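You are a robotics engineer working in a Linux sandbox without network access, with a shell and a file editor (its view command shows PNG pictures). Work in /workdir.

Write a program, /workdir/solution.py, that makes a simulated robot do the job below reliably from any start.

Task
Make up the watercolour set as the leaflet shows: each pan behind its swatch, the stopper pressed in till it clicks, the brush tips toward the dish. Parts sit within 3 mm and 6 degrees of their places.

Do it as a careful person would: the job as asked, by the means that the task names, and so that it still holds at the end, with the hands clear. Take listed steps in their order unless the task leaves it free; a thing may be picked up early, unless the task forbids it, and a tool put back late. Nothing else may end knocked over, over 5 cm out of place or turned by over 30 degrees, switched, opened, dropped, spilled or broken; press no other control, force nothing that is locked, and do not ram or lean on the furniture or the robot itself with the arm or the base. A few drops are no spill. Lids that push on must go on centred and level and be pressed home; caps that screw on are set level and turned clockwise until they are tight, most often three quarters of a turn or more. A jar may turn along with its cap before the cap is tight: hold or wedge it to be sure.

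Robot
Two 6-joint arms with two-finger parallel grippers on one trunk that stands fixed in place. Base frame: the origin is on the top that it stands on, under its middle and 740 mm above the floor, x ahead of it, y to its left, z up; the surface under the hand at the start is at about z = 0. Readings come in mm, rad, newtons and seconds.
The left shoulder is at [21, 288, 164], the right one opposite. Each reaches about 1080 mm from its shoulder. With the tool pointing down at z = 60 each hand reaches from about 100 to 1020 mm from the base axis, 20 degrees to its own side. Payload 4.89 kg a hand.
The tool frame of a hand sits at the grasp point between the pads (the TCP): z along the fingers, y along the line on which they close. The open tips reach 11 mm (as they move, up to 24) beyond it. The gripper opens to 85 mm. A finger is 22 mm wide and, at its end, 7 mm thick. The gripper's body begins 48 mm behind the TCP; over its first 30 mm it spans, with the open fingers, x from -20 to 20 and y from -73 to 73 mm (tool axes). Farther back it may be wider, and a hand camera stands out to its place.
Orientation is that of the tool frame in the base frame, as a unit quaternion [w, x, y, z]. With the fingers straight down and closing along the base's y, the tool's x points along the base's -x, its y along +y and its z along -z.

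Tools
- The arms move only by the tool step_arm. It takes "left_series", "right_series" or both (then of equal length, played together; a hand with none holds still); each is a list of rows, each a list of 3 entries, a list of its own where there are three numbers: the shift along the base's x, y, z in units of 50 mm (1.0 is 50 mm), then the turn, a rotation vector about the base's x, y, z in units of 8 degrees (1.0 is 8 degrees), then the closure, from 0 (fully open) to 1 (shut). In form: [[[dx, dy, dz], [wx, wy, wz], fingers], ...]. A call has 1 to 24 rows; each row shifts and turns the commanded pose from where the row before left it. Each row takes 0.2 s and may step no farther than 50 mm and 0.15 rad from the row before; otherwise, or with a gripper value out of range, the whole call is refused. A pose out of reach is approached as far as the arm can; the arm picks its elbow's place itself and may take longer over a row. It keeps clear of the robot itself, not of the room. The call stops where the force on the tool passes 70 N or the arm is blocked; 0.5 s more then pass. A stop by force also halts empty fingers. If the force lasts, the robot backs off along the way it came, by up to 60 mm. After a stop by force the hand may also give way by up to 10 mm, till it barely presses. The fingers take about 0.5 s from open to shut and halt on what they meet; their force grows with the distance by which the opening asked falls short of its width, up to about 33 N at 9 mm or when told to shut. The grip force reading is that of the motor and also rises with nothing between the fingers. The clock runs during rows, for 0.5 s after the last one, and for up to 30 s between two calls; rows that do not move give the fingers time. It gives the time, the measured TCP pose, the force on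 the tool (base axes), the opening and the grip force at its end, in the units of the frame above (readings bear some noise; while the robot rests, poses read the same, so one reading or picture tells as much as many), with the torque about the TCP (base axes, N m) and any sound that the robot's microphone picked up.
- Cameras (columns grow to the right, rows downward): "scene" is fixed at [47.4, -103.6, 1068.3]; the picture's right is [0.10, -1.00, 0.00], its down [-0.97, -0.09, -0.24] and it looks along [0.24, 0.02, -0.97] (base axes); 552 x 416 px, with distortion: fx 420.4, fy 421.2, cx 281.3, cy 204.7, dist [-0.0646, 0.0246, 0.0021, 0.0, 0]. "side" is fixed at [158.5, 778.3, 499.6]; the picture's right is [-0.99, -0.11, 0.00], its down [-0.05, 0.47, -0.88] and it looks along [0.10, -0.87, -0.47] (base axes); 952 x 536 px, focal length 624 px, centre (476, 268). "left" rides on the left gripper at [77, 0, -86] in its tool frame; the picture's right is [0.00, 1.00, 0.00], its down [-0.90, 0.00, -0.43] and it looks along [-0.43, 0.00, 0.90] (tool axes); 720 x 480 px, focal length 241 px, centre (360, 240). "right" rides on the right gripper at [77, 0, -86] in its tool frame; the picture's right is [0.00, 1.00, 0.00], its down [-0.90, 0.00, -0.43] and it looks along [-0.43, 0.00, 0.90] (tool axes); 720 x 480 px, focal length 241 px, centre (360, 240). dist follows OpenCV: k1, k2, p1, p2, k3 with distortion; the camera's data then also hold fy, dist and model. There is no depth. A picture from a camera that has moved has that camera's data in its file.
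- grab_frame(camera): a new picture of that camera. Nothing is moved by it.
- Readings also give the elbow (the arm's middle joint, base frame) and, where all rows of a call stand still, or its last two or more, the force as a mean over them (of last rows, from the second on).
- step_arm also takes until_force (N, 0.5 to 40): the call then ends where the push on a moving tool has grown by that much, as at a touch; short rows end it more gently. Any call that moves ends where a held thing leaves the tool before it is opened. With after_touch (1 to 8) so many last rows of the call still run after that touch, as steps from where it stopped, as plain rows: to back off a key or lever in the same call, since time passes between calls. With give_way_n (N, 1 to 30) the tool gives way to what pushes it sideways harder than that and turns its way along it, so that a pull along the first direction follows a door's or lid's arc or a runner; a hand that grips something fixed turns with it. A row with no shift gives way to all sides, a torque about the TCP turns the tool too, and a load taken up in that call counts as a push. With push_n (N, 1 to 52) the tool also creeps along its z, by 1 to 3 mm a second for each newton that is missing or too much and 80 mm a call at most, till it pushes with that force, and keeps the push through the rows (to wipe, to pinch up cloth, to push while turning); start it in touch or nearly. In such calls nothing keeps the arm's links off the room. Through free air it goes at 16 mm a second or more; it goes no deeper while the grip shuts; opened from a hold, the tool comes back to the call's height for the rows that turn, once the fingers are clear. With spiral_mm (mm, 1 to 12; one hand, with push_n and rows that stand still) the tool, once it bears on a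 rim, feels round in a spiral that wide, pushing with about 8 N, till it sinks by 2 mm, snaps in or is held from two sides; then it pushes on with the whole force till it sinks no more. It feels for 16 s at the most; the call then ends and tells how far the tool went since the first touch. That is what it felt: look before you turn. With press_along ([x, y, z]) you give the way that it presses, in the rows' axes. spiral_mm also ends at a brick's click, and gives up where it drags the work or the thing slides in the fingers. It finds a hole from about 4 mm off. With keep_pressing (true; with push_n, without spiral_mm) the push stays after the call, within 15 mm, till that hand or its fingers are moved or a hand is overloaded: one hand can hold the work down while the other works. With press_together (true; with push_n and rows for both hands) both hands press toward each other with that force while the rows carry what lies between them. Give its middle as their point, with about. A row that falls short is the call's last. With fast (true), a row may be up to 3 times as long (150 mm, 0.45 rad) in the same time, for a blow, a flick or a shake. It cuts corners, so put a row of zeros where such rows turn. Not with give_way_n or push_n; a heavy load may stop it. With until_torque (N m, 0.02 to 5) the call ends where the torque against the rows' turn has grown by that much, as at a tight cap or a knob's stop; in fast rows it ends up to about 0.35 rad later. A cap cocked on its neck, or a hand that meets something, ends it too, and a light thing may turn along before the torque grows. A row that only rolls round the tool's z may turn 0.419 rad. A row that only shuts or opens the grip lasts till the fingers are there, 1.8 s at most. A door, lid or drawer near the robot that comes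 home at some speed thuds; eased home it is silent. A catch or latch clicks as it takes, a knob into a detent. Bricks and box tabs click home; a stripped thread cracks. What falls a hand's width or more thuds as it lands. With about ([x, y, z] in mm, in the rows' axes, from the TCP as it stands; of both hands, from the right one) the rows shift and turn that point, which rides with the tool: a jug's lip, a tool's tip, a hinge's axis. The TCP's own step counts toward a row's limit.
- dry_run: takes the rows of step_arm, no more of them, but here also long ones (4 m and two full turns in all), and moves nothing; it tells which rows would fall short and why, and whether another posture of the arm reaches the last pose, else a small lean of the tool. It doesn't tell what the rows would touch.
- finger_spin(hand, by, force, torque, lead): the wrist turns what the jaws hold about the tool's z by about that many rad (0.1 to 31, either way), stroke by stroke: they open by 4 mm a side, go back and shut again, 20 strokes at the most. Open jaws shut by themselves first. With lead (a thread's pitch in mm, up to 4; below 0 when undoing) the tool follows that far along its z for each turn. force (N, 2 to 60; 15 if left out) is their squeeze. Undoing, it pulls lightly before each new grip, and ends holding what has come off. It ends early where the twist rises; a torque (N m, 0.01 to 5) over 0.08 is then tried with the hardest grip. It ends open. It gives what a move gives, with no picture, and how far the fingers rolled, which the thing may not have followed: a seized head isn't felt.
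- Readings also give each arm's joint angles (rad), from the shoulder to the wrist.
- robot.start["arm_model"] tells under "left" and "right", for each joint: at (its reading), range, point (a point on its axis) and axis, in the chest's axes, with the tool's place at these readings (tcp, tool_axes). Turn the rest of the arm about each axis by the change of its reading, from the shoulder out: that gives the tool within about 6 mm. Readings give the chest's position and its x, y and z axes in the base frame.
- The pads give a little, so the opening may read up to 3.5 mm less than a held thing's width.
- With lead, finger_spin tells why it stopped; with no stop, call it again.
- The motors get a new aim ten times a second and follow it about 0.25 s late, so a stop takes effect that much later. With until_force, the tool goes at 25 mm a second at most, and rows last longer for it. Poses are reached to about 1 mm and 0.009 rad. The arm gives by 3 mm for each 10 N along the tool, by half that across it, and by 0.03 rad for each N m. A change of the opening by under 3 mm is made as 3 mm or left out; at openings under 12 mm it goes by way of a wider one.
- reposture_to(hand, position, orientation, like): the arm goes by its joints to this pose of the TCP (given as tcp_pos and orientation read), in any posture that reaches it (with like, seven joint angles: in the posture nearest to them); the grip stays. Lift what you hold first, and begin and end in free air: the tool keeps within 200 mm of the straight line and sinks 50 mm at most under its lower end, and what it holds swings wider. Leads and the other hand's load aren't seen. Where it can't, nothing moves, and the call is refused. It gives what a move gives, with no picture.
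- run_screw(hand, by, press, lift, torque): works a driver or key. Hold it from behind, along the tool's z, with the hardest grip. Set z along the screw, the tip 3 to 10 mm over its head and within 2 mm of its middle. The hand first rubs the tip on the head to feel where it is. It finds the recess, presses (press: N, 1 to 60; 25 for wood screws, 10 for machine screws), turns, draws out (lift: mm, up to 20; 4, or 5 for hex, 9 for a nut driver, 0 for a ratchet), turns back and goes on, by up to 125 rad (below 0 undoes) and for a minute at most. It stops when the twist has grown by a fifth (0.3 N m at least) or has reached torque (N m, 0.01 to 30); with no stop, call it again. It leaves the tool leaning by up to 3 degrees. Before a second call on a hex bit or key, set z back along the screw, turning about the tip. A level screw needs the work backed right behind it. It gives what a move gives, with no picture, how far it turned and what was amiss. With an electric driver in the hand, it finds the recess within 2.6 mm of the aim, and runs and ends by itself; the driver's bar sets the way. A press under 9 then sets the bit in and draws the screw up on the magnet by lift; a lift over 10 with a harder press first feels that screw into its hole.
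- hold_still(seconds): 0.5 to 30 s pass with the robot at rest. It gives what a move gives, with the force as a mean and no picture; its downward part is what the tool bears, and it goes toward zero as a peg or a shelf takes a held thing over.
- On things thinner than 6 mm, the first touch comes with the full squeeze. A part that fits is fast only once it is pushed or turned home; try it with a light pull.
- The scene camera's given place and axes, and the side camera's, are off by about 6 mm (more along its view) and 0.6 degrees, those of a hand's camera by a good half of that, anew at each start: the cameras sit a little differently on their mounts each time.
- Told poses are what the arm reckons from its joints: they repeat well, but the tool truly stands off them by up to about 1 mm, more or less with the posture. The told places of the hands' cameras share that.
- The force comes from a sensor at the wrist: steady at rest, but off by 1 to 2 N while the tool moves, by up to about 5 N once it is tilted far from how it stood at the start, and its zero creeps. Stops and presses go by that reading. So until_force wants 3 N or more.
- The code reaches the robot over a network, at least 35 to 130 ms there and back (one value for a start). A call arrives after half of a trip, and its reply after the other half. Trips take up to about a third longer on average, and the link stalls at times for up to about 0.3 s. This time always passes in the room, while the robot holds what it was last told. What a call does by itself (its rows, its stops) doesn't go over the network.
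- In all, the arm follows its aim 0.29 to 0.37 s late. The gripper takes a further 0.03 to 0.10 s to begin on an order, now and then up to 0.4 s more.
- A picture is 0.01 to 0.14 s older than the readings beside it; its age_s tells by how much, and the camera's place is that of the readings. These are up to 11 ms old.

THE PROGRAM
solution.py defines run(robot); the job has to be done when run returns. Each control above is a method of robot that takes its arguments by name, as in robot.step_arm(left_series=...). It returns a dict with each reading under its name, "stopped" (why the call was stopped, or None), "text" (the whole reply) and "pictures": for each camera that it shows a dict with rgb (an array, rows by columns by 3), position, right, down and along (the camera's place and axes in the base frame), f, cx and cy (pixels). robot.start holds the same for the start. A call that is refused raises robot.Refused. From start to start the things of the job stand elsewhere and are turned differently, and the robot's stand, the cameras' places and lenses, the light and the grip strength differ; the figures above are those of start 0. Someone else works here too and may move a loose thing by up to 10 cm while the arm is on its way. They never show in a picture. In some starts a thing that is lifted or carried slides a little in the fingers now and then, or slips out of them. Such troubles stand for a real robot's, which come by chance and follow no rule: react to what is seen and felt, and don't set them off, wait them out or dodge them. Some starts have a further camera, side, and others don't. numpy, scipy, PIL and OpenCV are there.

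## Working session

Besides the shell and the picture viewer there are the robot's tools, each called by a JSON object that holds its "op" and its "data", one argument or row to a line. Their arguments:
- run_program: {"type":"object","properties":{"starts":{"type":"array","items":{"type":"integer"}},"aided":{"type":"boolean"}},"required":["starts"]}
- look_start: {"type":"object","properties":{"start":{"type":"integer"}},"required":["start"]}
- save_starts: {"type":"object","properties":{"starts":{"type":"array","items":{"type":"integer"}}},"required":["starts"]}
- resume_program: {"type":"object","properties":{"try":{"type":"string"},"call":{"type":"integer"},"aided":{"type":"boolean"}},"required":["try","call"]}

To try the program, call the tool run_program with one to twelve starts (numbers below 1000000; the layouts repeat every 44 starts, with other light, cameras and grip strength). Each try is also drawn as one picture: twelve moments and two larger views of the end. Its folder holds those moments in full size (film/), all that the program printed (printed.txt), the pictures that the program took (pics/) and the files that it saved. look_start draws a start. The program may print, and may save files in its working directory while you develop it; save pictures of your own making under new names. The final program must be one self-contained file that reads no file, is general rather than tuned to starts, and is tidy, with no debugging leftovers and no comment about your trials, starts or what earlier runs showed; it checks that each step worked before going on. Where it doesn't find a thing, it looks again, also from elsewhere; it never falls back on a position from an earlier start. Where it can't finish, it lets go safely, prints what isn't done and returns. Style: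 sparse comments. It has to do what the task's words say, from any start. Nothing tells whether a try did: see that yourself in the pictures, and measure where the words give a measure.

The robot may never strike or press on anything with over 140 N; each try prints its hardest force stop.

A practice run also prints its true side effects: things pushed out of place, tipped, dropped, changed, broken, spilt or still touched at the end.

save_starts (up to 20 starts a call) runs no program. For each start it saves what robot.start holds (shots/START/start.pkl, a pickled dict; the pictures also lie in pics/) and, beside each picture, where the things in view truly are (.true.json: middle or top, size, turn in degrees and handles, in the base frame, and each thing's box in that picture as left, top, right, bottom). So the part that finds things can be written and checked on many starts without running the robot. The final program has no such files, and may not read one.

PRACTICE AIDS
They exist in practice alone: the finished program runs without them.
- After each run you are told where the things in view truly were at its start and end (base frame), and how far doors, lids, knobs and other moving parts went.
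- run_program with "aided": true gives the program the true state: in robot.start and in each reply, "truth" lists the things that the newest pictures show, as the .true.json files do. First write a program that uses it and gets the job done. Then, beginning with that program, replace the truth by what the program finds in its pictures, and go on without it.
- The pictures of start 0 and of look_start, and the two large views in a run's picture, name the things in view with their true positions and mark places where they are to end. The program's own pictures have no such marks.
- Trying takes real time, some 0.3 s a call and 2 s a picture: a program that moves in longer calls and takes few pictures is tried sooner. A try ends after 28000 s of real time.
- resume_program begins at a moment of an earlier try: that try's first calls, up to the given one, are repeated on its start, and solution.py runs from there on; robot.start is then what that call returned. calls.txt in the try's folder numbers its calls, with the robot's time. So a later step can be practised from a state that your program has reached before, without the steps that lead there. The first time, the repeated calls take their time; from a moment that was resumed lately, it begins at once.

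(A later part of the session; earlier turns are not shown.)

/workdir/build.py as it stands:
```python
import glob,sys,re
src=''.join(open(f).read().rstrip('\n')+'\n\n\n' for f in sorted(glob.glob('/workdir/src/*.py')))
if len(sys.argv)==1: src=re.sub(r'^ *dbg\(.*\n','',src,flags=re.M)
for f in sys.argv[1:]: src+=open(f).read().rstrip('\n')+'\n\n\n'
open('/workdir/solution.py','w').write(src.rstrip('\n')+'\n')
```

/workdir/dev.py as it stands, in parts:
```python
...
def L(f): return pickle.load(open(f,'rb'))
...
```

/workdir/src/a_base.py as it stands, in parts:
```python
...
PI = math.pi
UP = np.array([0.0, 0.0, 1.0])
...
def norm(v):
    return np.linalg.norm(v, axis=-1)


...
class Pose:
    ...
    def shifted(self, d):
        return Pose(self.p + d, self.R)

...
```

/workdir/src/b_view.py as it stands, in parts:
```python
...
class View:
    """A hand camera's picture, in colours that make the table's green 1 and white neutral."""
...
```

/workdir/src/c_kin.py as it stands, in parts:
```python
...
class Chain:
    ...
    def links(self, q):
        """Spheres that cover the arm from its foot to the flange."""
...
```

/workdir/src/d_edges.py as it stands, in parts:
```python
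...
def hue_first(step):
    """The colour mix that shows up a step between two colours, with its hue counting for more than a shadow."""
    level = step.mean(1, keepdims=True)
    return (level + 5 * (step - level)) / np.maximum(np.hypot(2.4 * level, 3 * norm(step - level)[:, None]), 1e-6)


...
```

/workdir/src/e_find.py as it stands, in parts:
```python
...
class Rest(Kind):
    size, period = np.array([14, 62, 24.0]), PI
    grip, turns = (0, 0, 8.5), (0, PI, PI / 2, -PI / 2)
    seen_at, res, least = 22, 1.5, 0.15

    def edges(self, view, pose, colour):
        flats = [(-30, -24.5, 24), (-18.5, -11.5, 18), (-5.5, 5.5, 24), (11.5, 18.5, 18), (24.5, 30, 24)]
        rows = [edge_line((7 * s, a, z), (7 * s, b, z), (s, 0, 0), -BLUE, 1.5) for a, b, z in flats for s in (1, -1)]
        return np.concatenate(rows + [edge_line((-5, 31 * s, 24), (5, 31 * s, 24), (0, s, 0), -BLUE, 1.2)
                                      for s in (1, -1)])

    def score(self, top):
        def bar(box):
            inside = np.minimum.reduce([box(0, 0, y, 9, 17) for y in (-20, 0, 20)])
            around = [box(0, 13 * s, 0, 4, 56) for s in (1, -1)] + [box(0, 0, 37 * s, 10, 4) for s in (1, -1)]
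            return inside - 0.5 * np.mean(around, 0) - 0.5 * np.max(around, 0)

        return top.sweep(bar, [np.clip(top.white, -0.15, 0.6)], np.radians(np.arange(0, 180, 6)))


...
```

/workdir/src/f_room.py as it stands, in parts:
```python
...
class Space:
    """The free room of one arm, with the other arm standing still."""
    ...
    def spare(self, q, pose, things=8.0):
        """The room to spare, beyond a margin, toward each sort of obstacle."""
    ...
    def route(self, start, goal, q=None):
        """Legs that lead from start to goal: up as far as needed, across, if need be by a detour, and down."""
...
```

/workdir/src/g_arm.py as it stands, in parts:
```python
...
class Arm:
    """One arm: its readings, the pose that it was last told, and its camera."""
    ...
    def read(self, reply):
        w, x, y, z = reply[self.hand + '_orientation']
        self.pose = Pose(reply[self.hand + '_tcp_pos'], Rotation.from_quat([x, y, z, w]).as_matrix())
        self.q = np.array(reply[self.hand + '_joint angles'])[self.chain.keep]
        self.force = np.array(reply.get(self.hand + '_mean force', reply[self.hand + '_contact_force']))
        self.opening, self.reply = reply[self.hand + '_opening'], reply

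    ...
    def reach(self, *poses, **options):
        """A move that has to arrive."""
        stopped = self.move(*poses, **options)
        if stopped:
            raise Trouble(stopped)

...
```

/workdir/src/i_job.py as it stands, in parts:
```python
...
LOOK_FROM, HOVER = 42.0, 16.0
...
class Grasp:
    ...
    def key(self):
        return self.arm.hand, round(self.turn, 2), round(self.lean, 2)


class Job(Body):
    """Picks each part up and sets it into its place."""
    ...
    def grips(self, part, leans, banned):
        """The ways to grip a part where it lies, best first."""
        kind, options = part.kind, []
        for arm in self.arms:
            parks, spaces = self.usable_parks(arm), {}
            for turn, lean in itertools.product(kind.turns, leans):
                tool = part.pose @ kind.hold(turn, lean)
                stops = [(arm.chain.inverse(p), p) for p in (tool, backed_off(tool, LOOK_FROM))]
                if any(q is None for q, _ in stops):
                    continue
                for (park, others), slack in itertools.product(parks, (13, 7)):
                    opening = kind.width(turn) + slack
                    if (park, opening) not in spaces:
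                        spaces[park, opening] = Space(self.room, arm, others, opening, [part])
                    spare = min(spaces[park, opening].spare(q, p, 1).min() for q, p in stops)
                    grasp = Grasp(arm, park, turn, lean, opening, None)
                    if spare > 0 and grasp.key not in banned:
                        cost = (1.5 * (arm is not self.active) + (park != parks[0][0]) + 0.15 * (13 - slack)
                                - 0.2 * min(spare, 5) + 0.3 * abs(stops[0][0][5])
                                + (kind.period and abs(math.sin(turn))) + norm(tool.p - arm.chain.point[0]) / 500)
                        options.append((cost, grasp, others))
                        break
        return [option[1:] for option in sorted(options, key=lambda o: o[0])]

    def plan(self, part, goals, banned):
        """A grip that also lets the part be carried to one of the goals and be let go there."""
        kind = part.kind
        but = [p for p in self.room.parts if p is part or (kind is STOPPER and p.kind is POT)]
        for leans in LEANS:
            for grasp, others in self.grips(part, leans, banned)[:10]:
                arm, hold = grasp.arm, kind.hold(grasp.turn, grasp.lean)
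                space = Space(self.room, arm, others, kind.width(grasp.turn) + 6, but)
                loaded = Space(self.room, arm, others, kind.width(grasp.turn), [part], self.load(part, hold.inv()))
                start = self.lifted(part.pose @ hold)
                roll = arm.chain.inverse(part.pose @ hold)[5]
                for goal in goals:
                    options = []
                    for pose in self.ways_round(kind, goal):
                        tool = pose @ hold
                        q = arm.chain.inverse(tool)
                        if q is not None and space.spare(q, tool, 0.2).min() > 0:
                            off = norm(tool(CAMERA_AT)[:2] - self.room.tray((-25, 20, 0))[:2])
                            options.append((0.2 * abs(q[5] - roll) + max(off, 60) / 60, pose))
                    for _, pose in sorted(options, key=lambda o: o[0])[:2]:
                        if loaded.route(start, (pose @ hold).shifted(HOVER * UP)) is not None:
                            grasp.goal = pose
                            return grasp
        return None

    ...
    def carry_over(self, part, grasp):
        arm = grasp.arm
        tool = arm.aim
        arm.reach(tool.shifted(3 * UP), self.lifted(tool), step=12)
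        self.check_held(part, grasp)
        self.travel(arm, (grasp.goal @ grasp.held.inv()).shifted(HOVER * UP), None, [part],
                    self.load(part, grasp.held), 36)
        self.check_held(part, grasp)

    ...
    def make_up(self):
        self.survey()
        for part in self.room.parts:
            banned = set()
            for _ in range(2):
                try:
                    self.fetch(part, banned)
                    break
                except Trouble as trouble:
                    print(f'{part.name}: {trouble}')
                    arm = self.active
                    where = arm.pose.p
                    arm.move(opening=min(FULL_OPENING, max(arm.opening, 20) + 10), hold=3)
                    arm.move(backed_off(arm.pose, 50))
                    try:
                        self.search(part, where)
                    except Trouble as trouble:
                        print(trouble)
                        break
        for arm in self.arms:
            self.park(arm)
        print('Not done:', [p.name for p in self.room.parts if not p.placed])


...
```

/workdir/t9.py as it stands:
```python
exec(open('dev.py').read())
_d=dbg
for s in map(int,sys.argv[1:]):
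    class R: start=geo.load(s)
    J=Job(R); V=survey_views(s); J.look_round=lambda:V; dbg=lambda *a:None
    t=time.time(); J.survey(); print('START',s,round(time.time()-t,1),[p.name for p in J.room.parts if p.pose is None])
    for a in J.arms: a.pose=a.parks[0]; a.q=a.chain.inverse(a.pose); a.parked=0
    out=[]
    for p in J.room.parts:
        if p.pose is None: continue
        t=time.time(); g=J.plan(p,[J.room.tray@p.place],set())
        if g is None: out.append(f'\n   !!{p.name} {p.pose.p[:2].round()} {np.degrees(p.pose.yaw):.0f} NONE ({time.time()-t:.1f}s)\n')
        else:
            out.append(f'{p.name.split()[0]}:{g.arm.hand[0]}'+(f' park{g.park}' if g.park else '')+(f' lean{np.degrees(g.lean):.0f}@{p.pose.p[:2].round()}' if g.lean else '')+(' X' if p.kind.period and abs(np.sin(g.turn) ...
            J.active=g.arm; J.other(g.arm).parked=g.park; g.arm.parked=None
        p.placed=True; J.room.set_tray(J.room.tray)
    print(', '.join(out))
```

```bash
cd /workdir && cat > ed.py <<'E'
def sub(f,a,b):
    f='/workdir/src/'+f if '/' not in f else f
    s=open(f).read(); assert s.count(a)==1,(f,a,s.count(a)); open(f,'w').write(s.replace(a,b))
def between(f,a,b,new):
    f='/workdir/src/'+f if '/' not in f else f
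    s=open(f).read(); assert s.count(a)==1,(f,a,s.count(a)); i=s.index(a); j=len(s) if b is None else s.index(b,i)
    open(f,'w').write(s[:i]+new+s[j:])
E
python - <<'E'
from ed import *
sub('d_edges.py','(level + 5 * (step - level)) / np.maximum(np.hypot(2.4 * level, 3 * norm','(level + 8 * (step - level)) / np.maximum(np.hypot(2.4 * level, 4 * norm')
sub('e_find.py','grip, turns = (0, 0, 8.5), (0, PI, PI / 2, -PI / 2)','grip, turns = (0, 0, 8.5), (PI / 2, -PI / 2, 0, PI)')
between('i_job.py','                    spare = min(spaces','        return [option[1:]','''                    spare = np.min([spaces[park, opening].spare(q, p, 1) for q, p in stops], 0)
                    grasp = Grasp(arm, park, turn, lean, opening, None)
                    if spare.min() > 0 and grasp.key not in banned:
                        cost = (0.4 * (arm is not self.active) + (park != parks[0][0]) + 0.15 * (13 - slack)
                                - 0.2 * min(spare[-1], 5) - 0.02 * min(spare[:-1].min(), 40)
                                + 0.3 * abs(stops[0][0][5]) + norm(tool.p - arm.chain.point[0]) / 500
                                + (kind.period and abs(math.sin(turn - kind.turns[0]))))
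                        options.append((cost, grasp, others))
                        break
''')
sub('i_job.py','''                        if loaded.route(start, (pose @ hold).shifted(HOVER * UP)) is not None:
''','''                        if loaded.route(start, (pose @ hold).shifted(HOVER * UP)) and Space(
                                self.room, arm, others, max(grasp.opening, arm.opening)).route(arm.pose, start, arm.q):
''')
sub('i_job.py','''        return self.arm.hand, round(self.turn, 2), round(self.lean, 2)''','''        return self.arm.hand, round(math.degrees(self.turn)), round(math.degrees(self.lean))''')
sub('i_job.py','''        tool = arm.aim
        arm.reach(tool.shifted(3 * UP)''','''        tool, part.pose = arm.aim, None
        arm.reach(tool.shifted(3 * UP)''')
sub('i_job.py','''            for _ in range(2):
                try:
                    self.fetch''','''            for _ in range(3):
                try:
                    self.fetch''')
E
cat > xdbg.py <<'E'
import pickle as _pk
np.set_printoptions(suppress=True,linewidth=200,precision=2)
_N=[0,0]
def dbg(*a):
    print(*[round(float(x),2) if isinstance(x,(float,np.floating)) else x for x in a])
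def _picture(self,links,leaflet):
    picture=self.robot.grab_frame(camera=self.hand)['pictures'][self.hand]
    view=View(picture,self.hand,self.mount,self.opening,links,self.gain,leaflet)
    p=dict(picture); p['rgb']=cv2.imencode('.png',p['rgb'],[cv2.IMWRITE_PNG_COMPRESSION,1])[1]
    _pk.dump((p,self.hand,self.mount,self.opening,links.astype(np.float32),self.gain,None if leaflet is None else (leaflet.p,leaflet.R)),open(f'v{_N[0]:03d}.pkl','wb'))
    print(f'[v{_N[0]}]',end=' '); _N[0]+=1
    self.gain=view.gain
    return view
Arm.picture=_picture
def _P(p): return None if p is None else (p.p,p.R)
def _snap(J):
    r=J.room
    _pk.dump(dict(start={k:v for k,v in J.arms[0].robot.start.items() if k!='pictures'},tray=_P(r.tray),leaflet=_P(r.leaflet),far=r.far,right=r.right,stand=r.stand,
      parts=[(_P(p.pose),p.placed,p.colour) for p in r.parts],arms=[(a.q,_P(a.pose),a.opening,a.parked,a.mount,a.gain) for a in J.arms],active=J.arms.index(J.active)),open(f's{_N[1]:03d}.pkl','wb'))
    print(f'[s{_N[1]}]',end=' '); _N[1]+=1
_plan=Job.plan
def _plan2(self,*a,**k):
    _snap(self); return _plan(self,*a,**k)
Job.plan=_plan2
_read=Arm.read
def _read2(self,reply):
    _read(self,reply)
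    for k in reply:
        if 'sound' in k or 'hear' in k: print('SOUND',k,reply[k])
    if reply['stopped'] and 'push' not in reply['stopped'][:60] and 'touch' not in reply['stopped']: print('STOP',reply['t'],self.pose.p,reply['stopped'][:200])
Arm.read=_read2
_run=run
def run(robot):
    try: _run(robot)
    finally: print('\n'+' '*2600+'\nend')
E
cat >> dev.py <<'E'
def RS(run,k):
    d=L(glob.glob(f'runs/{run}/s{k:03d}.pkl')[0]); P=lambda t:None if t is None else Pose(*t)
    class R: start=d['start']
    J=Job(R); r=J.room; r.tray,r.leaflet,r.far,r.right,r.stand=P(d['tray']),P(d['leaflet']),d['far'],d['right'],d['stand']
    for p,(a,b,c) in zip(r.parts,d['parts']): p.pose,p.placed,p.colour=P(a),b,c
    for a,(q,pose,o,pk,m,g) in zip(J.arms,d['arms']): a.q,a.pose,a.aim,a.opening,a.parked,a.mount,a.gain=q,P(pose),P(pose),o,pk,m,g
    J.active=J.arms[d['active']]
    return J
E
python t9.py 0 1 5 9 14 15 30 && python build.py xdbg.py; df -h . | tail -1; du -sh runs/010_start0; grep -n "stopped in row" -m1 -r runs/009*/printed.txt | head -3
```

```text
START 0 8.6 []
yellow:l X, orange:l, red:l, pink:l, purple:l, blue:l, teal:l, green:l, beige:l, brown:l, grey:l lean12@[110.  35.], black:l, pot:r lean-12@[ 250. -462.], dish:l, stopper:r, left:r X, right:l X, back:r, front:r
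START 1 7.9 []
yellow:l, orange:r park1, red:l, pink:r, purple:l, blue:r, teal:l, green:l, beige:r park1, brown:r park1, grey:r park1, black:r park1, pot:l, dish:l park1, stopper:r, left:r X, right:l X, back:r, front:r
START 5 8.4 []
yellow:l, orange:l, red:l, pink:l, purple:l, blue:r park1 lean12@[124. 324.], teal:l, green:l, beige:r, brown:l, grey:l, black:r, pot:l, dish:l park1, stopper:l park1, left:l park1 X, right:r X, back:r, front:r
START 9 8.0 []
yellow:l, orange:l, red:l, pink:l, purple:l, blue:l, teal:l, green:l, beige:l, brown:l, grey:l, black:l, pot:l, dish:l, stopper:r, left:r X, right:r X, back:r, front:r
START 14 7.7 []
yellow:l, orange:r park1, red:l, pink:r, purple:r, blue:r park1 lean-36@[135. 323.], teal:r park1, green:l, beige:r, brown:l, grey:l, black:l, pot:l, dish:l park1, stopper:l park1, left:l park1 X, right:l park1 lean12@[  15. -136.] X, back:r, front:r
START 15 8.3 []
yellow:l, orange:l, red:l, pink:l, purple:l, blue:r, teal:l, green:l, beige:r park1, brown:l, grey:l, black:l, pot:r, dish:l, stopper:r, left:l X, right:l park1 lean-24@[ 51. -75.], back:l park1, front:l park1
START 30 8.2 []
yellow:l, orange:r park1, red:l, pink:l, purple:l, blue:r, teal:l, green:l, beige:r, brown:l, grey:l, black:l, pot:l, dish:r, stopper:r, left:l park1 X, right:l park1 X, back:l park1, front:l park1
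/dev/vda        252G  2.4G   79G   3% /
126M	runs/010_start0
12:[305, -138] 31 31.2 tip reach by touch 23.200000000000003 model 24.06 [ 0.1 -0.5  1.2] stopped in row 10 (l
```

{"op": "run_program", "data": {
  "starts": [0,1,5,9,14,15]
}}

```text
start 0: the program ran to its end; ended at 657 s after 438 calls; force stops 0; side effects: none; picture: runs/011_start0/film.png
truly, at the start (base frame, mm): yellow paint pan middle [303.0, 108.0, 8.0], turned -90.0 degrees; orange paint pan middle [125.0, 102.0, 8.0], turned -122.0 degrees; red paint pan middle [378.0, 218.0, 8.0], turned -89.0 degrees; pink paint pan middle [309.0, 328.0, 8.0], turned -88.0 degrees; purple paint pan middle [343.0, 125.0, 8.0], turned -180.0 degrees; blue paint pan middle [359.0, 334.0, 8.0], turned -121.0 degrees; teal paint pan middle [243.0, 168.0, 8.0], turned -89.0 degrees; green paint pan middle [371.0, 169.0, 8.0], turned -94.0 degrees; beige paint pan middle [178.0, 176.0, 8.0], turned -57.0 degrees; brown paint pan middle [246.0, 262.0, 8.0], turned -127.0 degrees; grey paint pan middle [110.0, 35.0, 8.0], turned -86.0 degrees; black paint pan middle [226.0, 114.0, 8.0], turned -68.0 degrees; mixing dish middle [236.0, -353.0, 9.0], turned -178.0 degrees; water pot middle [250.0, -463.0, 21.0], turned 8.0 degrees; brush rest middle [260.0, -232.0, 12.0], turned -28.0 degrees; small cane brush middle [393.0, -302.0, 24.0], turned -90.0 degrees
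truly, at the end (base frame, mm): yellow paint pan middle [369.0, 58.0, 20.0], turned -90.0 degrees; orange paint pan middle [369.0, 30.0, 20.0], turned 90.0 degrees; red paint pan middle [369.0, 3.0, 20.0], turned 90.0 degrees; pink paint pan middle [369.0, -24.0, 20.0], turned -90.0 degrees; purple paint pan middle [369.0, -50.0, 20.0], turned 90.0 degrees; blue paint pan middle [369.0, -77.0, 20.0], turned 90.0 degrees; teal paint pan middle [317.0, 57.0, 20.0], turned 90.0 degrees; green paint pan middle [317.0, 30.0, 20.0], turned 90.0 degrees; beige paint pan middle [317.0, 4.0, 20.0], turned 90.0 degrees; brown paint pan middle [246.0, 262.0, 8.0], turned -127.0 degrees; grey paint pan middle [317.0, -51.0, 20.0], turned -90.0 degrees; black paint pan middle [317.0, -77.0, 20.0], turned -90.0 degrees; mixing dish middle [265.0, -138.0, 22.0], turned 150.0 degrees; water pot middle [354.0, -138.0, 33.0], turned -79.0 degrees; brush rest middle [252.0, 38.0, 24.0], turned 91.0 degrees; small cane brush middle [267.0, -15.0, 36.0], turned -90.0 degrees
                                                                                                                                                                                                                                                                                                                                                                                                                                                                                                                                                                                                                                                                                                                                                                                                                                                                                                                                                                                                                                                                                                                                                                                                                                                                                                                                                                             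                                                                                                                                                                                                                                                                                                                                                                                                                                                                                                                                                                                                                                                                                                                                                                                                                                                                                                                                                                                                                                                                                                                                                                                                                  
end

start 1: the program ran to its end; ended at 929 s after 584 calls; force stops 0; side effects: none; picture: runs/011_start1/film.png
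truly, at the start (base frame, mm): yellow paint pan middle [130.0, 183.0, 8.0], turned -52.0 degrees; orange paint pan middle [128.0, 234.0, 8.0], turned -81.0 degrees; red paint pan middle [316.0, 284.0, 8.0], turned -91.0 degrees; pink paint pan middle [247.0, 380.0, 8.0], turned -85.0 degrees; purple paint pan middle [367.0, 184.0, 8.0], turned -5.0 degrees; blue paint pan middle [197.0, 387.0, 8.0], turned -101.0 degrees; teal paint pan middle [262.0, 280.0, 8.0], turned -63.0 degrees; green paint pan middle [308.0, 183.0, 8.0], turned -118.0 degrees; beige paint pan middle [177.0, 281.0, 8.0], turned -101.0 degrees; brown paint pan middle [256.0, 337.0, 8.0], turned -88.0 degrees; grey paint pan middle [210.0, 169.0, 8.0], turned -114.0 degrees; black paint pan middle [222.0, 231.0, 8.0], turned -131.0 degrees; mixing dish middle [91.0, -235.0, 9.0], turned -93.0 degrees; water pot middle [34.0, -155.0, 21.0], turned 70.0 degrees; brush rest middle [118.0, 65.0, 12.0], turned -164.0 degrees; small cane brush middle [343.0, -252.0, 24.0], turned -90.0 degrees
truly, at the end (base frame, mm): yellow paint pan middle [319.0, 109.0, 20.0], turned 91.0 degrees; orange paint pan middle [319.0, 82.0, 20.0], turned -90.0 degrees; red paint pan middle [319.0, 55.0, 20.0], turned -90.0 degrees; pink paint pan middle [319.0, 28.0, 20.0], turned -90.0 degrees; purple paint pan middle [319.0, 0.0, 20.0], turned -90.0 degrees; blue paint pan middle [197.0, 387.0, 8.0], turned -101.0 degrees; teal paint pan middle [262.0, 280.0, 8.0], turned -63.0 degrees; green paint pan middle [267.0, 82.0, 20.0], turned -90.0 degrees; beige paint pan middle [267.0, 54.0, 20.0], turned -90.0 degrees; brown paint pan middle [267.0, 27.0, 20.0], turned -90.0 degrees; grey paint pan middle [267.0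, 1.0, 20.0], turned 91.0 degrees; black paint pan middle [267.0, -26.0, 20.0], turned 90.0 degrees; mixing dish middle [216.0, -88.0, 21.0], turned -120.0 degrees; water pot middle [34.0, -155.0, 21.0], turned 70.0 degrees; brush rest middle [202.0, 26.0, 24.0], turned 90.0 degrees; small cane brush middle [188.0, 35.0, 36.0], turned -90.0 degrees
                                                                                                                                                                                                                                                                                                                                                                                                                                                                                                                                                                                                                                                                                                                                                                                                                                                                                                                                                                                                                                                                                                                                                                                                                                                                                                                                                                                                                                                                                                                                                                                                                                                                                                                                                                                                                                                                                                                                                                                                                                                                                                                                 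                                                                                                                                                                                                                                                                                                                                                                                                                                                              
end

start 5: the program ran to its end; ended at 647 s after 428 calls; force stops 0; side effects: none; picture: runs/011_start5/film.png
truly, at the start (base frame, mm): yellow paint pan middle [294.0, 214.0, 8.0], turned -80.0 degrees; orange paint pan middle [108.0, 161.0, 8.0], turned -77.0 degrees; red paint pan middle [429.0, 299.0, 8.0], turned -93.0 degrees; pink paint pan middle [320.0, 381.0, 8.0], turned -7.0 degrees; purple paint pan middle [250.0, 278.0, 8.0], turned -57.0 degrees; blue paint pan middle [124.0, 325.0, 8.0], turned -82.0 degrees; teal paint pan middle [313.0, 333.0, 8.0], turned -69.0 degrees; green paint pan middle [418.0, 217.0, 8.0], turned -103.0 degrees; beige paint pan middle [215.0, 358.0, 8.0], turned -73.0 degrees; brown paint pan middle [445.0, 400.0, 8.0], turned -101.0 degrees; grey paint pan middle [347.0, 218.0, 8.0], turned -133.0 degrees; black paint pan middle [199.0, 289.0, 8.0], turned -94.0 degrees; mixing dish middle [176.0, -235.0, 9.0], turned 140.0 degrees; water pot middle [257.0, -366.0, 21.0], turned 145.0 degrees; brush rest middle [323.0, -156.0, 12.0], turned -73.0 degrees; small cane brush middle [393.0, -202.0, 24.0], turned -90.0 degrees
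truly, at the end (base frame, mm): yellow paint pan middle [368.0, 158.0, 20.0], turned 91.0 degrees; orange paint pan middle [368.0, 131.0, 20.0], turned 89.0 degrees; red paint pan middle [368.0, 104.0, 20.0], turned -90.0 degrees; pink paint pan middle [368.0, 77.0, 20.0], turned -90.0 degrees; purple paint pan middle [250.0, 278.0, 8.0], turned -57.0 degrees; blue paint pan middle [124.0, 325.0, 8.0], turned -82.0 degrees; teal paint pan middle [316.0, 158.0, 20.0], turned 90.0 degrees; green paint pan middle [316.0, 131.0, 20.0], turned -90.0 degrees; beige paint pan middle [316.0, 104.0, 20.0], turned -90.0 degrees; brown paint pan middle [317.0, 77.0, 20.0], turned -90.0 degrees; grey paint pan middle [317.0, 50.0, 20.0], turned 90.0 degrees; black paint pan middle [199.0, 289.0, 8.0], turned -94.0 degrees; mixing dish middle [265.0, -38.0, 21.0], turned 111.0 degrees; water pot middle [353.0, -37.0, 33.0], turned 144.0 degrees; brush rest middle [251.0, 138.0, 24.0], turned 90.0 degrees; small cane brush middle [267.0, 85.0, 36.0], turned -89.0 degrees
                                                                                                                                                                                                                                                                                                                                                                                                                                                                                                                                                                                                                                                                                                                                                                                                                                                                                                                                                                                                                                                                                                                                                                                                                                                                                                                                                                          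                                                                                                                                                                                                                                                                                                                                                                                                                                                                                                                                                                                                                                                                                                                                                                                                                                                                                                                                                                                                                                                                                                                                                                                                                     
end

start 9: the program ran to its end; ended at 657 s after 463 calls; force stops 0; side effects: none; picture: runs/011_start9/film.png
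truly, at the start (base frame, mm): yellow paint pan middle [350.0, 137.0, 8.0], turned -97.0 degrees; orange paint pan middle [202.0, 164.0, 8.0], turned -88.0 degrees; red paint pan middle [418.0, 234.0, 8.0], turned -75.0 degrees; pink paint pan middle [348.0, 324.0, 8.0], turned -85.0 degrees; purple paint pan middle [433.0, 121.0, 8.0], turned 76.0 degrees; blue paint pan middle [230.0, 245.0, 8.0], turned -79.0 degrees; teal paint pan middle [348.0, 270.0, 8.0], turned -115.0 degrees; green paint pan middle [450.0, 172.0, 8.0], turned -128.0 degrees; beige paint pan middle [294.0, 254.0, 8.0], turned -86.0 degrees; brown paint pan middle [471.0, 305.0, 8.0], turned -90.0 degrees; black paint pan middle [300.0, 213.0, 8.0], turned -76.0 degrees; mixing dish middle [243.0, -327.0, 9.0], turned 175.0 degrees; water pot middle [189.0, -403.0, 21.0], turned 40.0 degrees; brush rest middle [196.0, -183.0, 12.0], turned 17.0 degrees; small cane brush middle [443.0, -302.0, 24.0], turned -90.0 degrees; brush rest middle [467.0, -443.0, 12.0], turned -18.0 degrees
truly, at the end (base frame, mm): yellow paint pan middle [419.0, 58.0, 20.0], turned -90.0 degrees; orange paint pan middle [419.0, 31.0, 20.0], turned 89.0 degrees; red paint pan middle [419.0, 4.0, 20.0], turned 90.0 degrees; pink paint pan middle [419.0, -23.0, 20.0], turned -90.0 degrees; purple paint pan middle [419.0, -50.0, 20.0], turned 90.0 degrees; blue paint pan middle [230.0, 245.0, 8.0], turned -79.0 degrees; teal paint pan middle [367.0, 58.0, 20.0], turned -90.0 degrees; green paint pan middle [367.0, 31.0, 20.0], turned -90.0 degrees; beige paint pan middle [367.0, 4.0, 20.0], turned 90.0 degrees; brown paint pan middle [367.0, -23.0, 20.0], turned -90.0 degrees; grey paint pan middle [367.0,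 -50.0, 20.0], turned -90.0 degrees; black paint pan middle [367.0, -77.0, 20.0], turned -90.0 degrees; mixing dish middle [315.0, -138.0, 21.0], turned 146.0 degrees; water pot middle [189.0, -403.0, 21.0], turned 40.0 degrees; brush rest middle [302.0, -24.0, 24.0], turned 90.0 degrees; small cane brush middle [317.0, -16.0, 36.0], turned -89.0 degrees
                                                                                                                                                                                                                                                                                                                                                                                                                                                                                                                                                                                                                                                                                                                                                                                                                                                                                                                                                                                                                                                                                                                                                                                                                                                                                                                                                                                                                                                                                                                                                                                                                                                                                                                                                                                                                                                                                                                                                                                                                                                                                                                           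                                                                                                                                                                                                                                                                                                                                                                                                                                                                    
end

start 14: the program ran to its end; ended at 1009 s after 624 calls; force stops 0; side effects: none; picture: runs/011_start14/film.png
truly, at the start (base frame, mm): yellow paint pan middle [257.0, 165.0, 8.0], turned 12.0 degrees; orange paint pan middle [132.0, 240.0, 8.0], turned -79.0 degrees; red paint pan middle [319.0, 273.0, 8.0], turned -89.0 degrees; pink paint pan middle [228.0, 378.0, 8.0], turned -94.0 degrees; purple paint pan middle [353.0, 185.0, 8.0], turned 35.0 degrees; blue paint pan middle [136.0, 322.0, 8.0], turned -122.0 degrees; teal paint pan middle [198.0, 241.0, 8.0], turned -86.0 degrees; green paint pan middle [268.0, 274.0, 8.0], turned -79.0 degrees; beige paint pan middle [202.0, 319.0, 8.0], turned -73.0 degrees; brown paint pan middle [297.0, 372.0, 8.0], turned -113.0 degrees; grey paint pan middle [128.0, 44.0, 8.0], turned -134.0 degrees; black paint pan middle [171.0, 192.0, 8.0], turned -124.0 degrees; mixing dish middle [179.0, -338.0, 9.0], turned -90.0 degrees; water pot middle [110.0, 167.0, 21.0], turned -142.0 degrees; brush rest middle [16.0, -136.0, 12.0], turned 135.0 degrees; small cane brush middle [343.0, -252.0, 24.0], turned -90.0 degrees
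truly, at the end (base frame, mm): yellow paint pan middle [319.0, 108.0, 20.0], turned 91.0 degrees; orange paint pan middle [319.0, 81.0, 20.0], turned -90.0 degrees; red paint pan middle [319.0, 54.0, 20.0], turned 90.0 degrees; pink paint pan middle [319.0, 27.0, 20.0], turned -90.0 degrees; purple paint pan middle [319.0, 0.0, 20.0], turned -90.0 degrees; blue paint pan middle [136.0, 322.0, 8.0], turned -122.0 degrees; teal paint pan middle [267.0, 108.0, 20.0], turned -90.0 degrees; green paint pan middle [267.0, 81.0, 20.0], turned 90.0 degrees; beige paint pan middle [202.0, 319.0, 8.0], turned -73.0 degrees; brown paint pan middle [297.0, 372.0, 8.0], turned -113.0 degrees; grey paint pan middle [267.0, 0.0, 20.0], turned -90.0 degrees; black paint pan middle [267.0, -27.0, 20.0], turned 90.0 degrees; mixing dish middle [179.0, -338.0, 9.0], turned -90.0 degrees; water pot middle [303.0, -88.0, 33.0], turned -138.0 degrees; brush rest middle [202.0, 26.0, 24.0], turned 90.0 degrees; small cane brush middle [217.0, 36.0, 35.0], turned -90.0 degrees
                                                                                                                                                                                                                                                                                                                                                                                                                                                                                                                                                                                                                                                                                                                                                                                                                                                                                                                                                                                                                                                                                                                                                                                                                                                                                                                                                                             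                                                                                                                                                                                                                                                                                                                                                                                                                                                                                                                                                                                                                                                                                                                                                                                                                                                                                                                                                                                                                                                                                                                                                                                                                  
end

start 15: the program ran to its end; ended at 650 s after 431 calls; force stops 0; side effects: none; picture: runs/011_start15/film.png
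truly, at the start (base frame, mm): yellow paint pan middle [167.0, 92.0, 8.0], turned -59.0 degrees; orange paint pan middle [178.0, 167.0, 8.0], turned -89.0 degrees; red paint pan middle [371.0, 333.0, 8.0], turned -97.0 degrees; pink paint pan middle [348.0, 432.0, 8.0], turned -103.0 degrees; purple paint pan middle [306.0, 225.0, 8.0], turned -108.0 degrees; blue paint pan middle [207.0, 394.0, 8.0], turned -86.0 degrees; teal paint pan middle [310.0, 345.0, 8.0], turned -7.0 degrees; green paint pan middle [362.0, 241.0, 8.0], turned -146.0 degrees; beige paint pan middle [204.0, 289.0, 8.0], turned -128.0 degrees; brown paint pan middle [414.0, 379.0, 8.0], turned 103.0 degrees; grey paint pan middle [110.0, 135.0, 8.0], turned 82.0 degrees; black paint pan middle [264.0, 286.0, 8.0], turned -89.0 degrees; mixing dish middle [111.0, -159.0, 9.0], turned -119.0 degrees; water pot middle [559.0, -169.0, 21.0], turned -126.0 degrees; brush rest middle [242.0, -174.0, 12.0], turned -144.0 degrees; small cane brush middle [393.0, -202.0, 24.0], turned -90.0 degrees
truly, at the end (base frame, mm): yellow paint pan middle [369.0, 158.0, 20.0], turned 89.0 degrees; orange paint pan middle [369.0, 131.0, 20.0], turned 90.0 degrees; red paint pan middle [369.0, 104.0, 20.0], turned -90.0 degrees; pink paint pan middle [369.0, 77.0, 20.0], turned -90.0 degrees; purple paint pan middle [369.0, 50.0, 20.0], turned 89.0 degrees; blue paint pan middle [207.0, 394.0, 8.0], turned -86.0 degrees; teal paint pan middle [317.0, 158.0, 20.0], turned 90.0 degrees; green paint pan middle [317.0, 131.0, 20.0], turned -90.0 degrees; beige paint pan middle [317.0, 104.0, 20.0], turned -90.0 degrees; brown paint pan middle [317.0, 77.0, 20.0], turned 90.0 degrees; grey paint pan middle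 [317.0, 50.0, 20.0], turned 90.0 degrees; black paint pan middle [264.0, 286.0, 8.0], turned -89.0 degrees; mixing dish middle [111.0, -159.0, 9.0], turned -119.0 degrees; water pot middle [353.0, -37.0, 33.0], turned 116.0 degrees; brush rest middle [252.0, 138.0, 24.0], turned 90.0 degrees; small cane brush middle [267.0, 86.0, 36.0], turned -90.0 degrees
                                                                                                                                                                                                                                                                                                                                                                                                                                                                                                                                                                                                                                                                                                                                                                                                                                                                                                                                                                                                                                                                                                                                                                                                                                                                                                                                                                                                                                                                                                                                                                                                                                                                                                                                                                                                                                                                                                                                                                                                                                                                                                                       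                                                                                                                                                                                                                                                                                                                                                                                                                                                                        
end
```

```bash
cd /workdir; cat > tr.sh <<'E'
#!/bin/bash
# troubles of a run
for d in runs/$1_start*; do echo "== $d"; grep -v '^ *$' $d/printed.txt | sed -E 's/\[[vs][0-9]+\] //g' | grep -E '^[a-z ]+: |^Not done|^STOP|^SOUND|^press|Error|Trace|down [1-9]|^the ' | cut -c1-${2:-170}; done
E
chmod +x tr.sh; ./tr.sh 011 | grep -v 'STOP.*row' 
```

```text
== runs/011_start0
  down 1 miss [ 0.26 -0.02  0.4 ] end [ 0.06  0.08 -0.3 ] [ 1.4  0.2 -0.3] stopped in row 6 ( None
  down 1 miss [-0.28  0.14  0.63] end [-0.38  0.04 -0.17] [0.3 0.  1. ] stopped in row 6 ( None
  down 1 miss [-0.15 -0.39  0.33] end [-0.05 -0.19  3.93] [ 0.3  0.3 -0.1] stopped in row 5 ( None
  down 2 miss [-0.07 -0.04  0.66] end [ 0.03 -0.14  0.06] [-0.7  0.7  5.1]  None
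  down 1 miss [-0.06  0.29 -0.03] end [ 0.24 -0.01 -0.73] [0.2 0.4 0.9] stopped in row 6 ( None
brown pan: the fingers met something at the brown pan
brown pan: the fingers met something at the brown pan
brown pan: the fingers met something at the brown pan
press [ 0.56  0.17 -2.86] [0.  0.1 2.8] 0]]
  down 1 miss [-0.49  0.46  0.34] end [-0.19  0.26 -0.26] [0.1 0.3 0.9] stopped in row 6 ( None
Not done: ['brown pan']
== runs/011_start1
  down 1 miss [0.33 0.48 0.54] end [ 0.23  0.38 -0.56] [-0.4  0.4  1.4] stopped in row 6 ( None
blue pan: right hand out of reach, approached as far as the arm can
blue pan: right hand out of reach, approached as far as the arm can
blue pan: right hand out of reach, approached as far as the arm can
teal pan: the fingers met something at the teal pan
teal pan: the fingers met something at the teal pan
teal pan: the fingers met something at the teal pan
  down 1 miss [-0.12 -0.2   0.58] end [-0.22 -0.1  -0.02] [0.7 0.  1.2] stopped in row 6 ( None
pot: left hand out of reach, approached as far as the arm can
pot: left hand out of reach, approached as far as the arm can
pot: left hand out of reach, approached as far as the arm can
press [ -0.38   0.16 -20.92] [ 0.4  0.5 -0.3] 0]] ['stopped', 'text', 't', 'left_tcp_pos', 'left_orientation', 'left_contact_force', 'left_moment', 'left_opening', 'left_
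stopper: the stopper does not sit in its place
press [ -0.07   0.37 -20.23] [0.4 0.1 0.5] 0]] ['stopped', 'text', 't', 'left_tcp_pos', 'left_orientation', 'left_contact_force', 'left_moment', 'left_opening', 'left_gri
stopper: the stopper does not sit in its place
stopper: the stopper has turned in the fingers
the stopper was not found
  down 1 miss [-0.    0.17  0.73] end [-0.   -0.03  0.23] [-0.9  0.2  0.4] stopped in row 6 ( None
Not done: ['blue pan', 'teal pan', 'pot', 'stopper']
== runs/011_start14
blue pan: right hand out of reach, approached as far as the arm can
blue pan: right hand out of reach, approached as far as the arm can
blue pan: right hand out of reach, approached as far as the arm can
  down 1 miss [-0.13 -0.75 -0.57] end [ 0.07 -0.35  0.13] [0.9 0.4 1.3] stopped in row 6 ( None
  down 1 miss [ 0.21 -0.1  -0.14] end [ 0.81 -0.1   4.26] [0.4 1.  0.7] stopped in row 5 ( None
  down 2 miss [ 0.58  0.21 -0.87] end [ 0.58  0.21 -0.37] [ 0.3 -0.3  1.4] stopped in row 6 ( None
beige pan: right hand out of reach, approached as far as the arm can
beige pan: right hand out of reach, approached as far as the arm can
beige pan: right hand out of reach, approached as far as the arm can
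brown pan: the fingers met something at the brown pan
brown pan: the fingers met something at the brown pan
brown pan: the fingers met something at the brown pan
dish: left hand out of reach, approached as far as the arm can
dish: left hand out of reach, approached as far as the arm can
dish: left hand out of reach, approached as far as the arm can
stopper: left hand out of reach, approached as far as the arm can
stopper: left hand out of reach, approached as far as the arm can
stopper: left hand out of reach, approached as far as the arm can
left rest: left hand out of reach, approached as far as the arm can
left rest: left hand out of reach, approached as far as the arm can
left rest: left hand out of reach, approached as far as the arm can
back brush: the back brush does not sit in its place
the back brush was not found
front brush: the front brush does not sit in its place
the front brush was not found
Not done: ['blue pan', 'beige pan', 'brown pan', 'dish', 'stopper', 'left rest', 'back brush', 'front brush']
== runs/011_start15
  down 1 miss [-0.05 -0.08 -0.18] end [ 0.05 -0.18  0.92] [ 0.8 -0.1  0.4] stopped in row 6 ( None
  down 1 miss [ 0.05 -0.16 -0.13] end [0.25 0.14 0.27] [0.6 0.3 0.4] stopped in row 6 ( None
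blue pan: right hand out of reach, approached as far as the arm can
blue pan: right hand out of reach, approached as far as the arm can
blue pan: right hand out of reach, approached as far as the arm can
black pan: the fingers met something at the black pan
black pan: the fingers met something at the black pan
black pan: the fingers met something at the black pan
dish: left hand out of reach, approached as far as the arm can
dish: left hand out of reach, approached as far as the arm can
dish: left hand out of reach, approached as far as the arm can
SOUND heard snap
press [  0.54   0.31 -10.38] [-2.3 -1.8 19.2] 0.0, 1.0]]
heard: snap
stops so far: 1 ['stopped', 'text', 't', 'left_tcp_pos', 'left_orientation', 'left_contact_force', 'left_moment', 'left_opening', 'left_grip_force', 'left_joint angles', 
Not done: ['blue pan', 'black pan', 'dish']
== runs/011_start5
purple pan: the fingers met something at the purple pan
purple pan: the fingers met something at the purple pan
purple pan: the fingers met something at the purple pan
blue pan: the fingers met something at the blue pan
blue pan: right hand out of reach, approached as far as the arm can
blue pan: right hand out of reach, approached as far as the arm can
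black pan: right hand out of reach, approached as far as the arm can
black pan: right hand out of reach, approached as far as the arm can
black pan: right hand out of reach, approached as far as the arm can
SOUND heard snap
press [ 0.35  0.62 -8.89] [-2.7 -2.2 20.7] 0.0, 1.0]]
heard: snap ['stopped', 'text', 't', 'left_tcp_pos', 'left_orientation', 'left_contact_force', 'left_moment', 'left_opening', 'left_grip_force', 'left_joint angles', 'lef
Not done: ['purple pan', 'blue pan', 'black pan']
== runs/011_start9
blue pan: the fingers met something at the blue pan
blue pan: the fingers met something at the blue pan
blue pan: the fingers met something at the blue pan
pot: left hand out of reach, approached as far as the arm can
pot: left hand out of reach, approached as far as the arm can
pot: left hand out of reach, approached as far as the arm can
press [  0.98   0.59 -20.97] [0.4 0.2 0. ] 0]] ['stopped', 'text', 't', 'left_tcp_pos', 'left_orientation', 'left_contact_force', 'left_moment', 'left_opening', 'left_gri
stopper: the stopper does not sit in its place
press [  0.35  -0.15 -20.36] [0.8 0.1 0.4] 0]] ['stopped', 'text', 't', 'left_tcp_pos', 'left_orientation', 'left_contact_force', 'left_moment', 'left_opening', 'left_gri
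stopper: the stopper does not sit in its place
stopper: the stopper does not sit well in the fingers
Not done: ['blue pan', 'pot', 'stopper']
```

```bash
cd /workdir && f(){ grep -v '^ *$' runs/$1/printed.txt | grep -m1 -B$3 -A${4:-0} "$2" | cut -c1-330; echo ----; }; f 011_start0 "brown pan: the" 4; f 011_start1 "teal pan: the" 4;  f 011_start9 "blue pan: the" 4; f 011_start5 "purple pan: the" 4; f 011_start5 "blue pan: the" 4; f 011_start1 "blue pan: r" 3; f 011_start1 "pot: l" 3; f 011_start14 "beige pan: r" 3;f 011_start14 "dish: l" 3; f 011_start0 "^press" 12 12; f 011_start5 "^press" 12 6; f 011_start15 "^press" 12 6
```

```text
[v52]   tray 0.99 328 [ 0.06 -0.2   0.36] 0.03
seated beige pan 1.0 50 [-0.28 -0.01 -0.17] 0.3
[s9] plan brown pan ('left', 0, 0) 0 44.0 334.6
[v53] pre brown pan 1.0 50 [ 0.53 -0.33  0.  ]
brown pan: the fingers met something at the brown pan
----
stock beige pan [177.22 280.4   -0.  ] 79.29 0.96 0.26
stock brown pan [256.44 335.8    0.  ] 91.78 1.0 0.38
[s8] plan teal pan ('left', 180, 0) 0 44.0 211.2
[v39] pre teal pan 1.0 50 [-0.3   0.13  0.  ]
teal pan: the fingers met something at the teal pan
----
[v31]   tray 1.0 457 [-0.14 -0.37  0.14] -0.01
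seated purple pan 1.0 50 [ 0.18  0.07 -0.05] 0.64
[s5] plan blue pan ('left', 180, 0) 0 44.0 172.6
[v32] pre blue pan 1.0 50 [ 0.08 -0.08  0.  ]
blue pan: the fingers met something at the blue pan
----
[v27]   tray 1.0 438 [-0.22  0.14  0.25] -0.04
seated pink pan 1.0 50 [-0.   -0.18 -0.16] 0.23
[s4] plan purple pan ('left', 180, 0) 0 44.0 158.1
[v28] pre purple pan 1.0 50 [0.14 0.03 0.  ]
purple pan: the fingers met something at the purple pan
----
stock grey pan [345.66 217.42   0.  ] 46.72 1.0 0.24
stock black pan [198.23 288.12   0.  ] 86.13 1.0 0.07
[s7] plan blue pan ('right', 0, 12) 1 44.0 54.9
[v37] pre blue pan 1.0 50 [ 1.24 -0.95  0.  ]
blue pan: the fingers met something at the blue pan
----
[v32]   tray 1.0 462 [ 0.09 -0.06  0.13] -0.01
seated purple pan 1.0 50 [ 0.26  0.28 -0.13] 0.0
[s5] plan blue pan ('right', 0, 0) 0 44.0 185.7
blue pan: right hand out of reach, approached as far as the arm can
----
[v68]   tray 0.99 333 [-0.01  0.05  0.07] 0.01
seated black pan 1.0 50 [-0.1  -0.18 -0.05] -0.52
[s16] plan pot ('left', 285, 0) 0 53.0 351.7
pot: left hand out of reach, approached as far as the arm can
----
[v49]   tray 0.99 365 [ 0.02  0.28 -0.13] -0.01
seated green pan 1.0 50 [0.41 0.29 0.01] -0.65
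[s10] plan beige pan ('right', 0, 0) 0 44.0 296.8
beige pan: right hand out of reach, approached as far as the arm can
----
[v76]   tray 1.0 244 [-0.09 -0.14  0.03] -0.01
seated pot 0.84 81 [ 0.33  0.12 -0.03] 0.01
[s19] plan dish ('left', 210, 0) 0 61.0 505.9
dish: left hand out of reach, approached as far as the arm can
----
[v77]   tray 0.99 178 [ 0.41 -0.1   0.51] 0.02
seated dish 0.99 99 [ 0.19  0.06 -0.32] 1.12
[s16] plan stopper ('right', 345, 0) 0 53.0 465.4
[v78] pre stopper 0.8 40 [-0.3  0.4  0. ]
at [0.08 0.25 0.39]
grip 40.8 [0.09 0.15 0.6 ]
[v79] held 0.85 [ 0.47 -0.09 30.67] bias [-0.08 -0.03 -0.13] [ 0.13  0.43 -0.  ]
[v80]   tray 0.98 183 [-0.66  0.1  -0.26] 0.1
  hand 0.88 slid [ 0.18 -0.09 -0.05] [-0.39 -1.27  0.  ] rel [ 0.77  0.51 15.13] [-0.22 -1.06 -0.  ]
STOP 518.2 [ 353.9 -138.3   78.1] stopped in row 7 (right hand): the force on the tool changed by as much as was asked; the commanded pose now lies on the row's line, as far along as the tool got
  down 0 miss [ 0.46 -0.03 -0.16] end [0.56 0.17 1.04] [-0.1  0.5  2.2] stopped in row 7 ( None
STOP 521.5 [ 353.9 -138.3   74.2] stopped in row 12 (right hand): the force on the tool changed by as much as was asked; the commanded pose now lies on the row's line, as far along as the tool got
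press [ 0.56  0.17 -2.86] [0.  0.1 2.8] 0]]
stopped in row 12 (right hand): the force on the tool changed by as much as was asked; the commanded pose now lies on the row's line, as far along as the tool got ['stopped', 'text', 't', 'left_tcp_pos', 'left_orientation', 'left_contact_force', 'left_moment', 'left_opening', 'left_grip_force', 'left_joint angles', 'left_elbow',
[v81]   tray 1.0 184 [ 0.2  -0.08  0.05] 0.0
seated stopper 0.82 41 [ 0.35  1.25 -0.28] 1.94
[s17] plan left rest ('right', -90, 0) 0 27.0 524.7
[v82] pre left rest 1.0 70 [-0.39  0.2   0.  ]
at [-0.55 -0.28  0.31]
grip 14.0 [0.18 0.31 1.05]
[v83] held 0.79 [-0.59 -0.04 33.16] bias [-0.04  0.08 -0.41] [ 0.53 -0.   -0.06]
[v84]   tray 0.96 256 [-0.51  0.05 -0.17] -0.04
  hand 1.0 slid [-0.27  0.04 -0.36] [ 0.28 -0.02 -0.29] rel [-0.28  1.09 15.87] [ 0.58  0.21 -0.14]
STOP 548.1 [252.8  38.3  50.8] stopped in row 5 (right hand): the force on the tool changed by as much as was asked; the commanded pose now lies on the row's line, as far along as the tool got
  down 0 miss [0.45 0.78 0.37] end [0.25 0.48 5.17] [-0.4 -0.7  1. ] stopped in row 5 ( None
----
[v78]   tray 0.98 217 [0.07 0.23 0.27] -0.02
seated dish 1.0 100 [ 0.01  0.2  -0.35] -2.56
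[s20] plan stopper ('right', 15, 0) 0 53.0 480.4
[v79] pre stopper 0.92 46 [-0.18 -0.02  0.  ]
at [0.1  0.3  0.19]
grip 41.3 [-0.36  0.16 -0.2 ]
[v80] held 0.89 [-0.14  0.44 31.04] bias [ 0.01 -0.01 -0.04] [ 0.01 -0.05  0.  ]
[v81]   tray 0.98 207 [ 0.74  0.02 -0.15] 0.0
  hand 0.92 slid [ 0.13 -0.01  0.04] [ 0.24 -0.78 -0.  ] rel [-0.01 -1.62 16.21] [-0.02 -0.67  0.  ]
STOP 528.9 [353.4 -38.   79.3] stopped in row 7 (right hand): the force on the tool changed by as much as was asked; the commanded pose now lies on the row's line, as far along as the tool got
  down 0 miss [-0.45  0.52  0.11] end [-0.05  0.72  1.81] [0.2 0.6 1.8] stopped in row 7 ( None
SOUND heard snap
press [ 0.35  0.62 -8.89] [-2.7 -2.2 20.7] 0.0, 1.0]]
heard: snap ['stopped', 'text', 't', 'left_tcp_pos', 'left_orientation', 'left_contact_force', 'left_moment', 'left_opening', 'left_grip_force', 'left_joint angles', 'left_elbow', 'right_tcp_pos', 'right_orientation', 'right_contact_force', 'right_moment', 'right_opening', 'right_grip_force', 'right_joint angles', 'right_elbow',
[v82]   tray 0.97 220 [ 0.05 -0.13 -0.36] 0.0
seated stopper 0.92 46 [-0.59  0.27  0.3 ] 3.21
[s21] plan left rest ('right', -90, 0) 0 27.0 535.9
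[v83] pre left rest 1.0 70 [-0.11 -0.14 -0.  ]
at [-0.5   0.17 -0.39]
----
stock right rest [ 51.26 -74.83   0.  ] 99.93 0.95 -0.07
stock dish [ 110.02 -157.64    0.  ] -0.0 0.99 0.01
[s20] plan stopper ('right', 15, 0) 0 53.0 470.7
[v80] pre stopper 0.88 44 [0.27 0.29 0.  ]
at [ 0.36  0.01 -0.57]
grip 40.3 [-0.43 -0.04  0.62]
[v81] held 0.79 [-0.05  0.58 30.51] bias [-0.3  -0.01 -0.18] [-0.63  1.82  0.  ]
[v82]   tray 1.0 218 [-0.2  -0.18  0.19] 0.04
  hand 0.94 slid [ 0.13  0.06 -0.11] [ 0.32 -0.9   0.  ] rel [-0.64 -0.27 15.41] [ 0.54 -0.67  0.  ]
STOP 533.3 [352.9 -37.5  77.8] stopped in row 7 (right hand): the force on the tool changed by as much as was asked; the commanded pose now lies on the row's line, as far along as the tool got
  down 0 miss [-0.76  0.01  0.22] end [-0.16  0.41  0.82] [-0.2  0.   1.9] stopped in row 7 ( None
SOUND heard snap
press [  0.54   0.31 -10.38] [-2.3 -1.8 19.2] 0.0, 1.0]]
heard: snap
stops so far: 1 ['stopped', 'text', 't', 'left_tcp_pos', 'left_orientation', 'left_contact_force', 'left_moment', 'left_opening', 'left_grip_force', 'left_joint angles', 'left_elbow', 'right_tcp_pos', 'right_orientation', 'right_contact_force', 'right_moment', 'right_opening', 'right_grip_force', 'right_joint angles', 'right_elb
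[v83]   tray 1.0 228 [0.01 0.02 0.03] 0.0
seated stopper 0.92 46 [-0.47  0.3  -0.14] 4.0
[s21] plan left rest ('left', -90, 0) 0 27.0 514.1
[v84] pre left rest 1.0 70 [ 0.84 -0.37 -0.  ]
----
```

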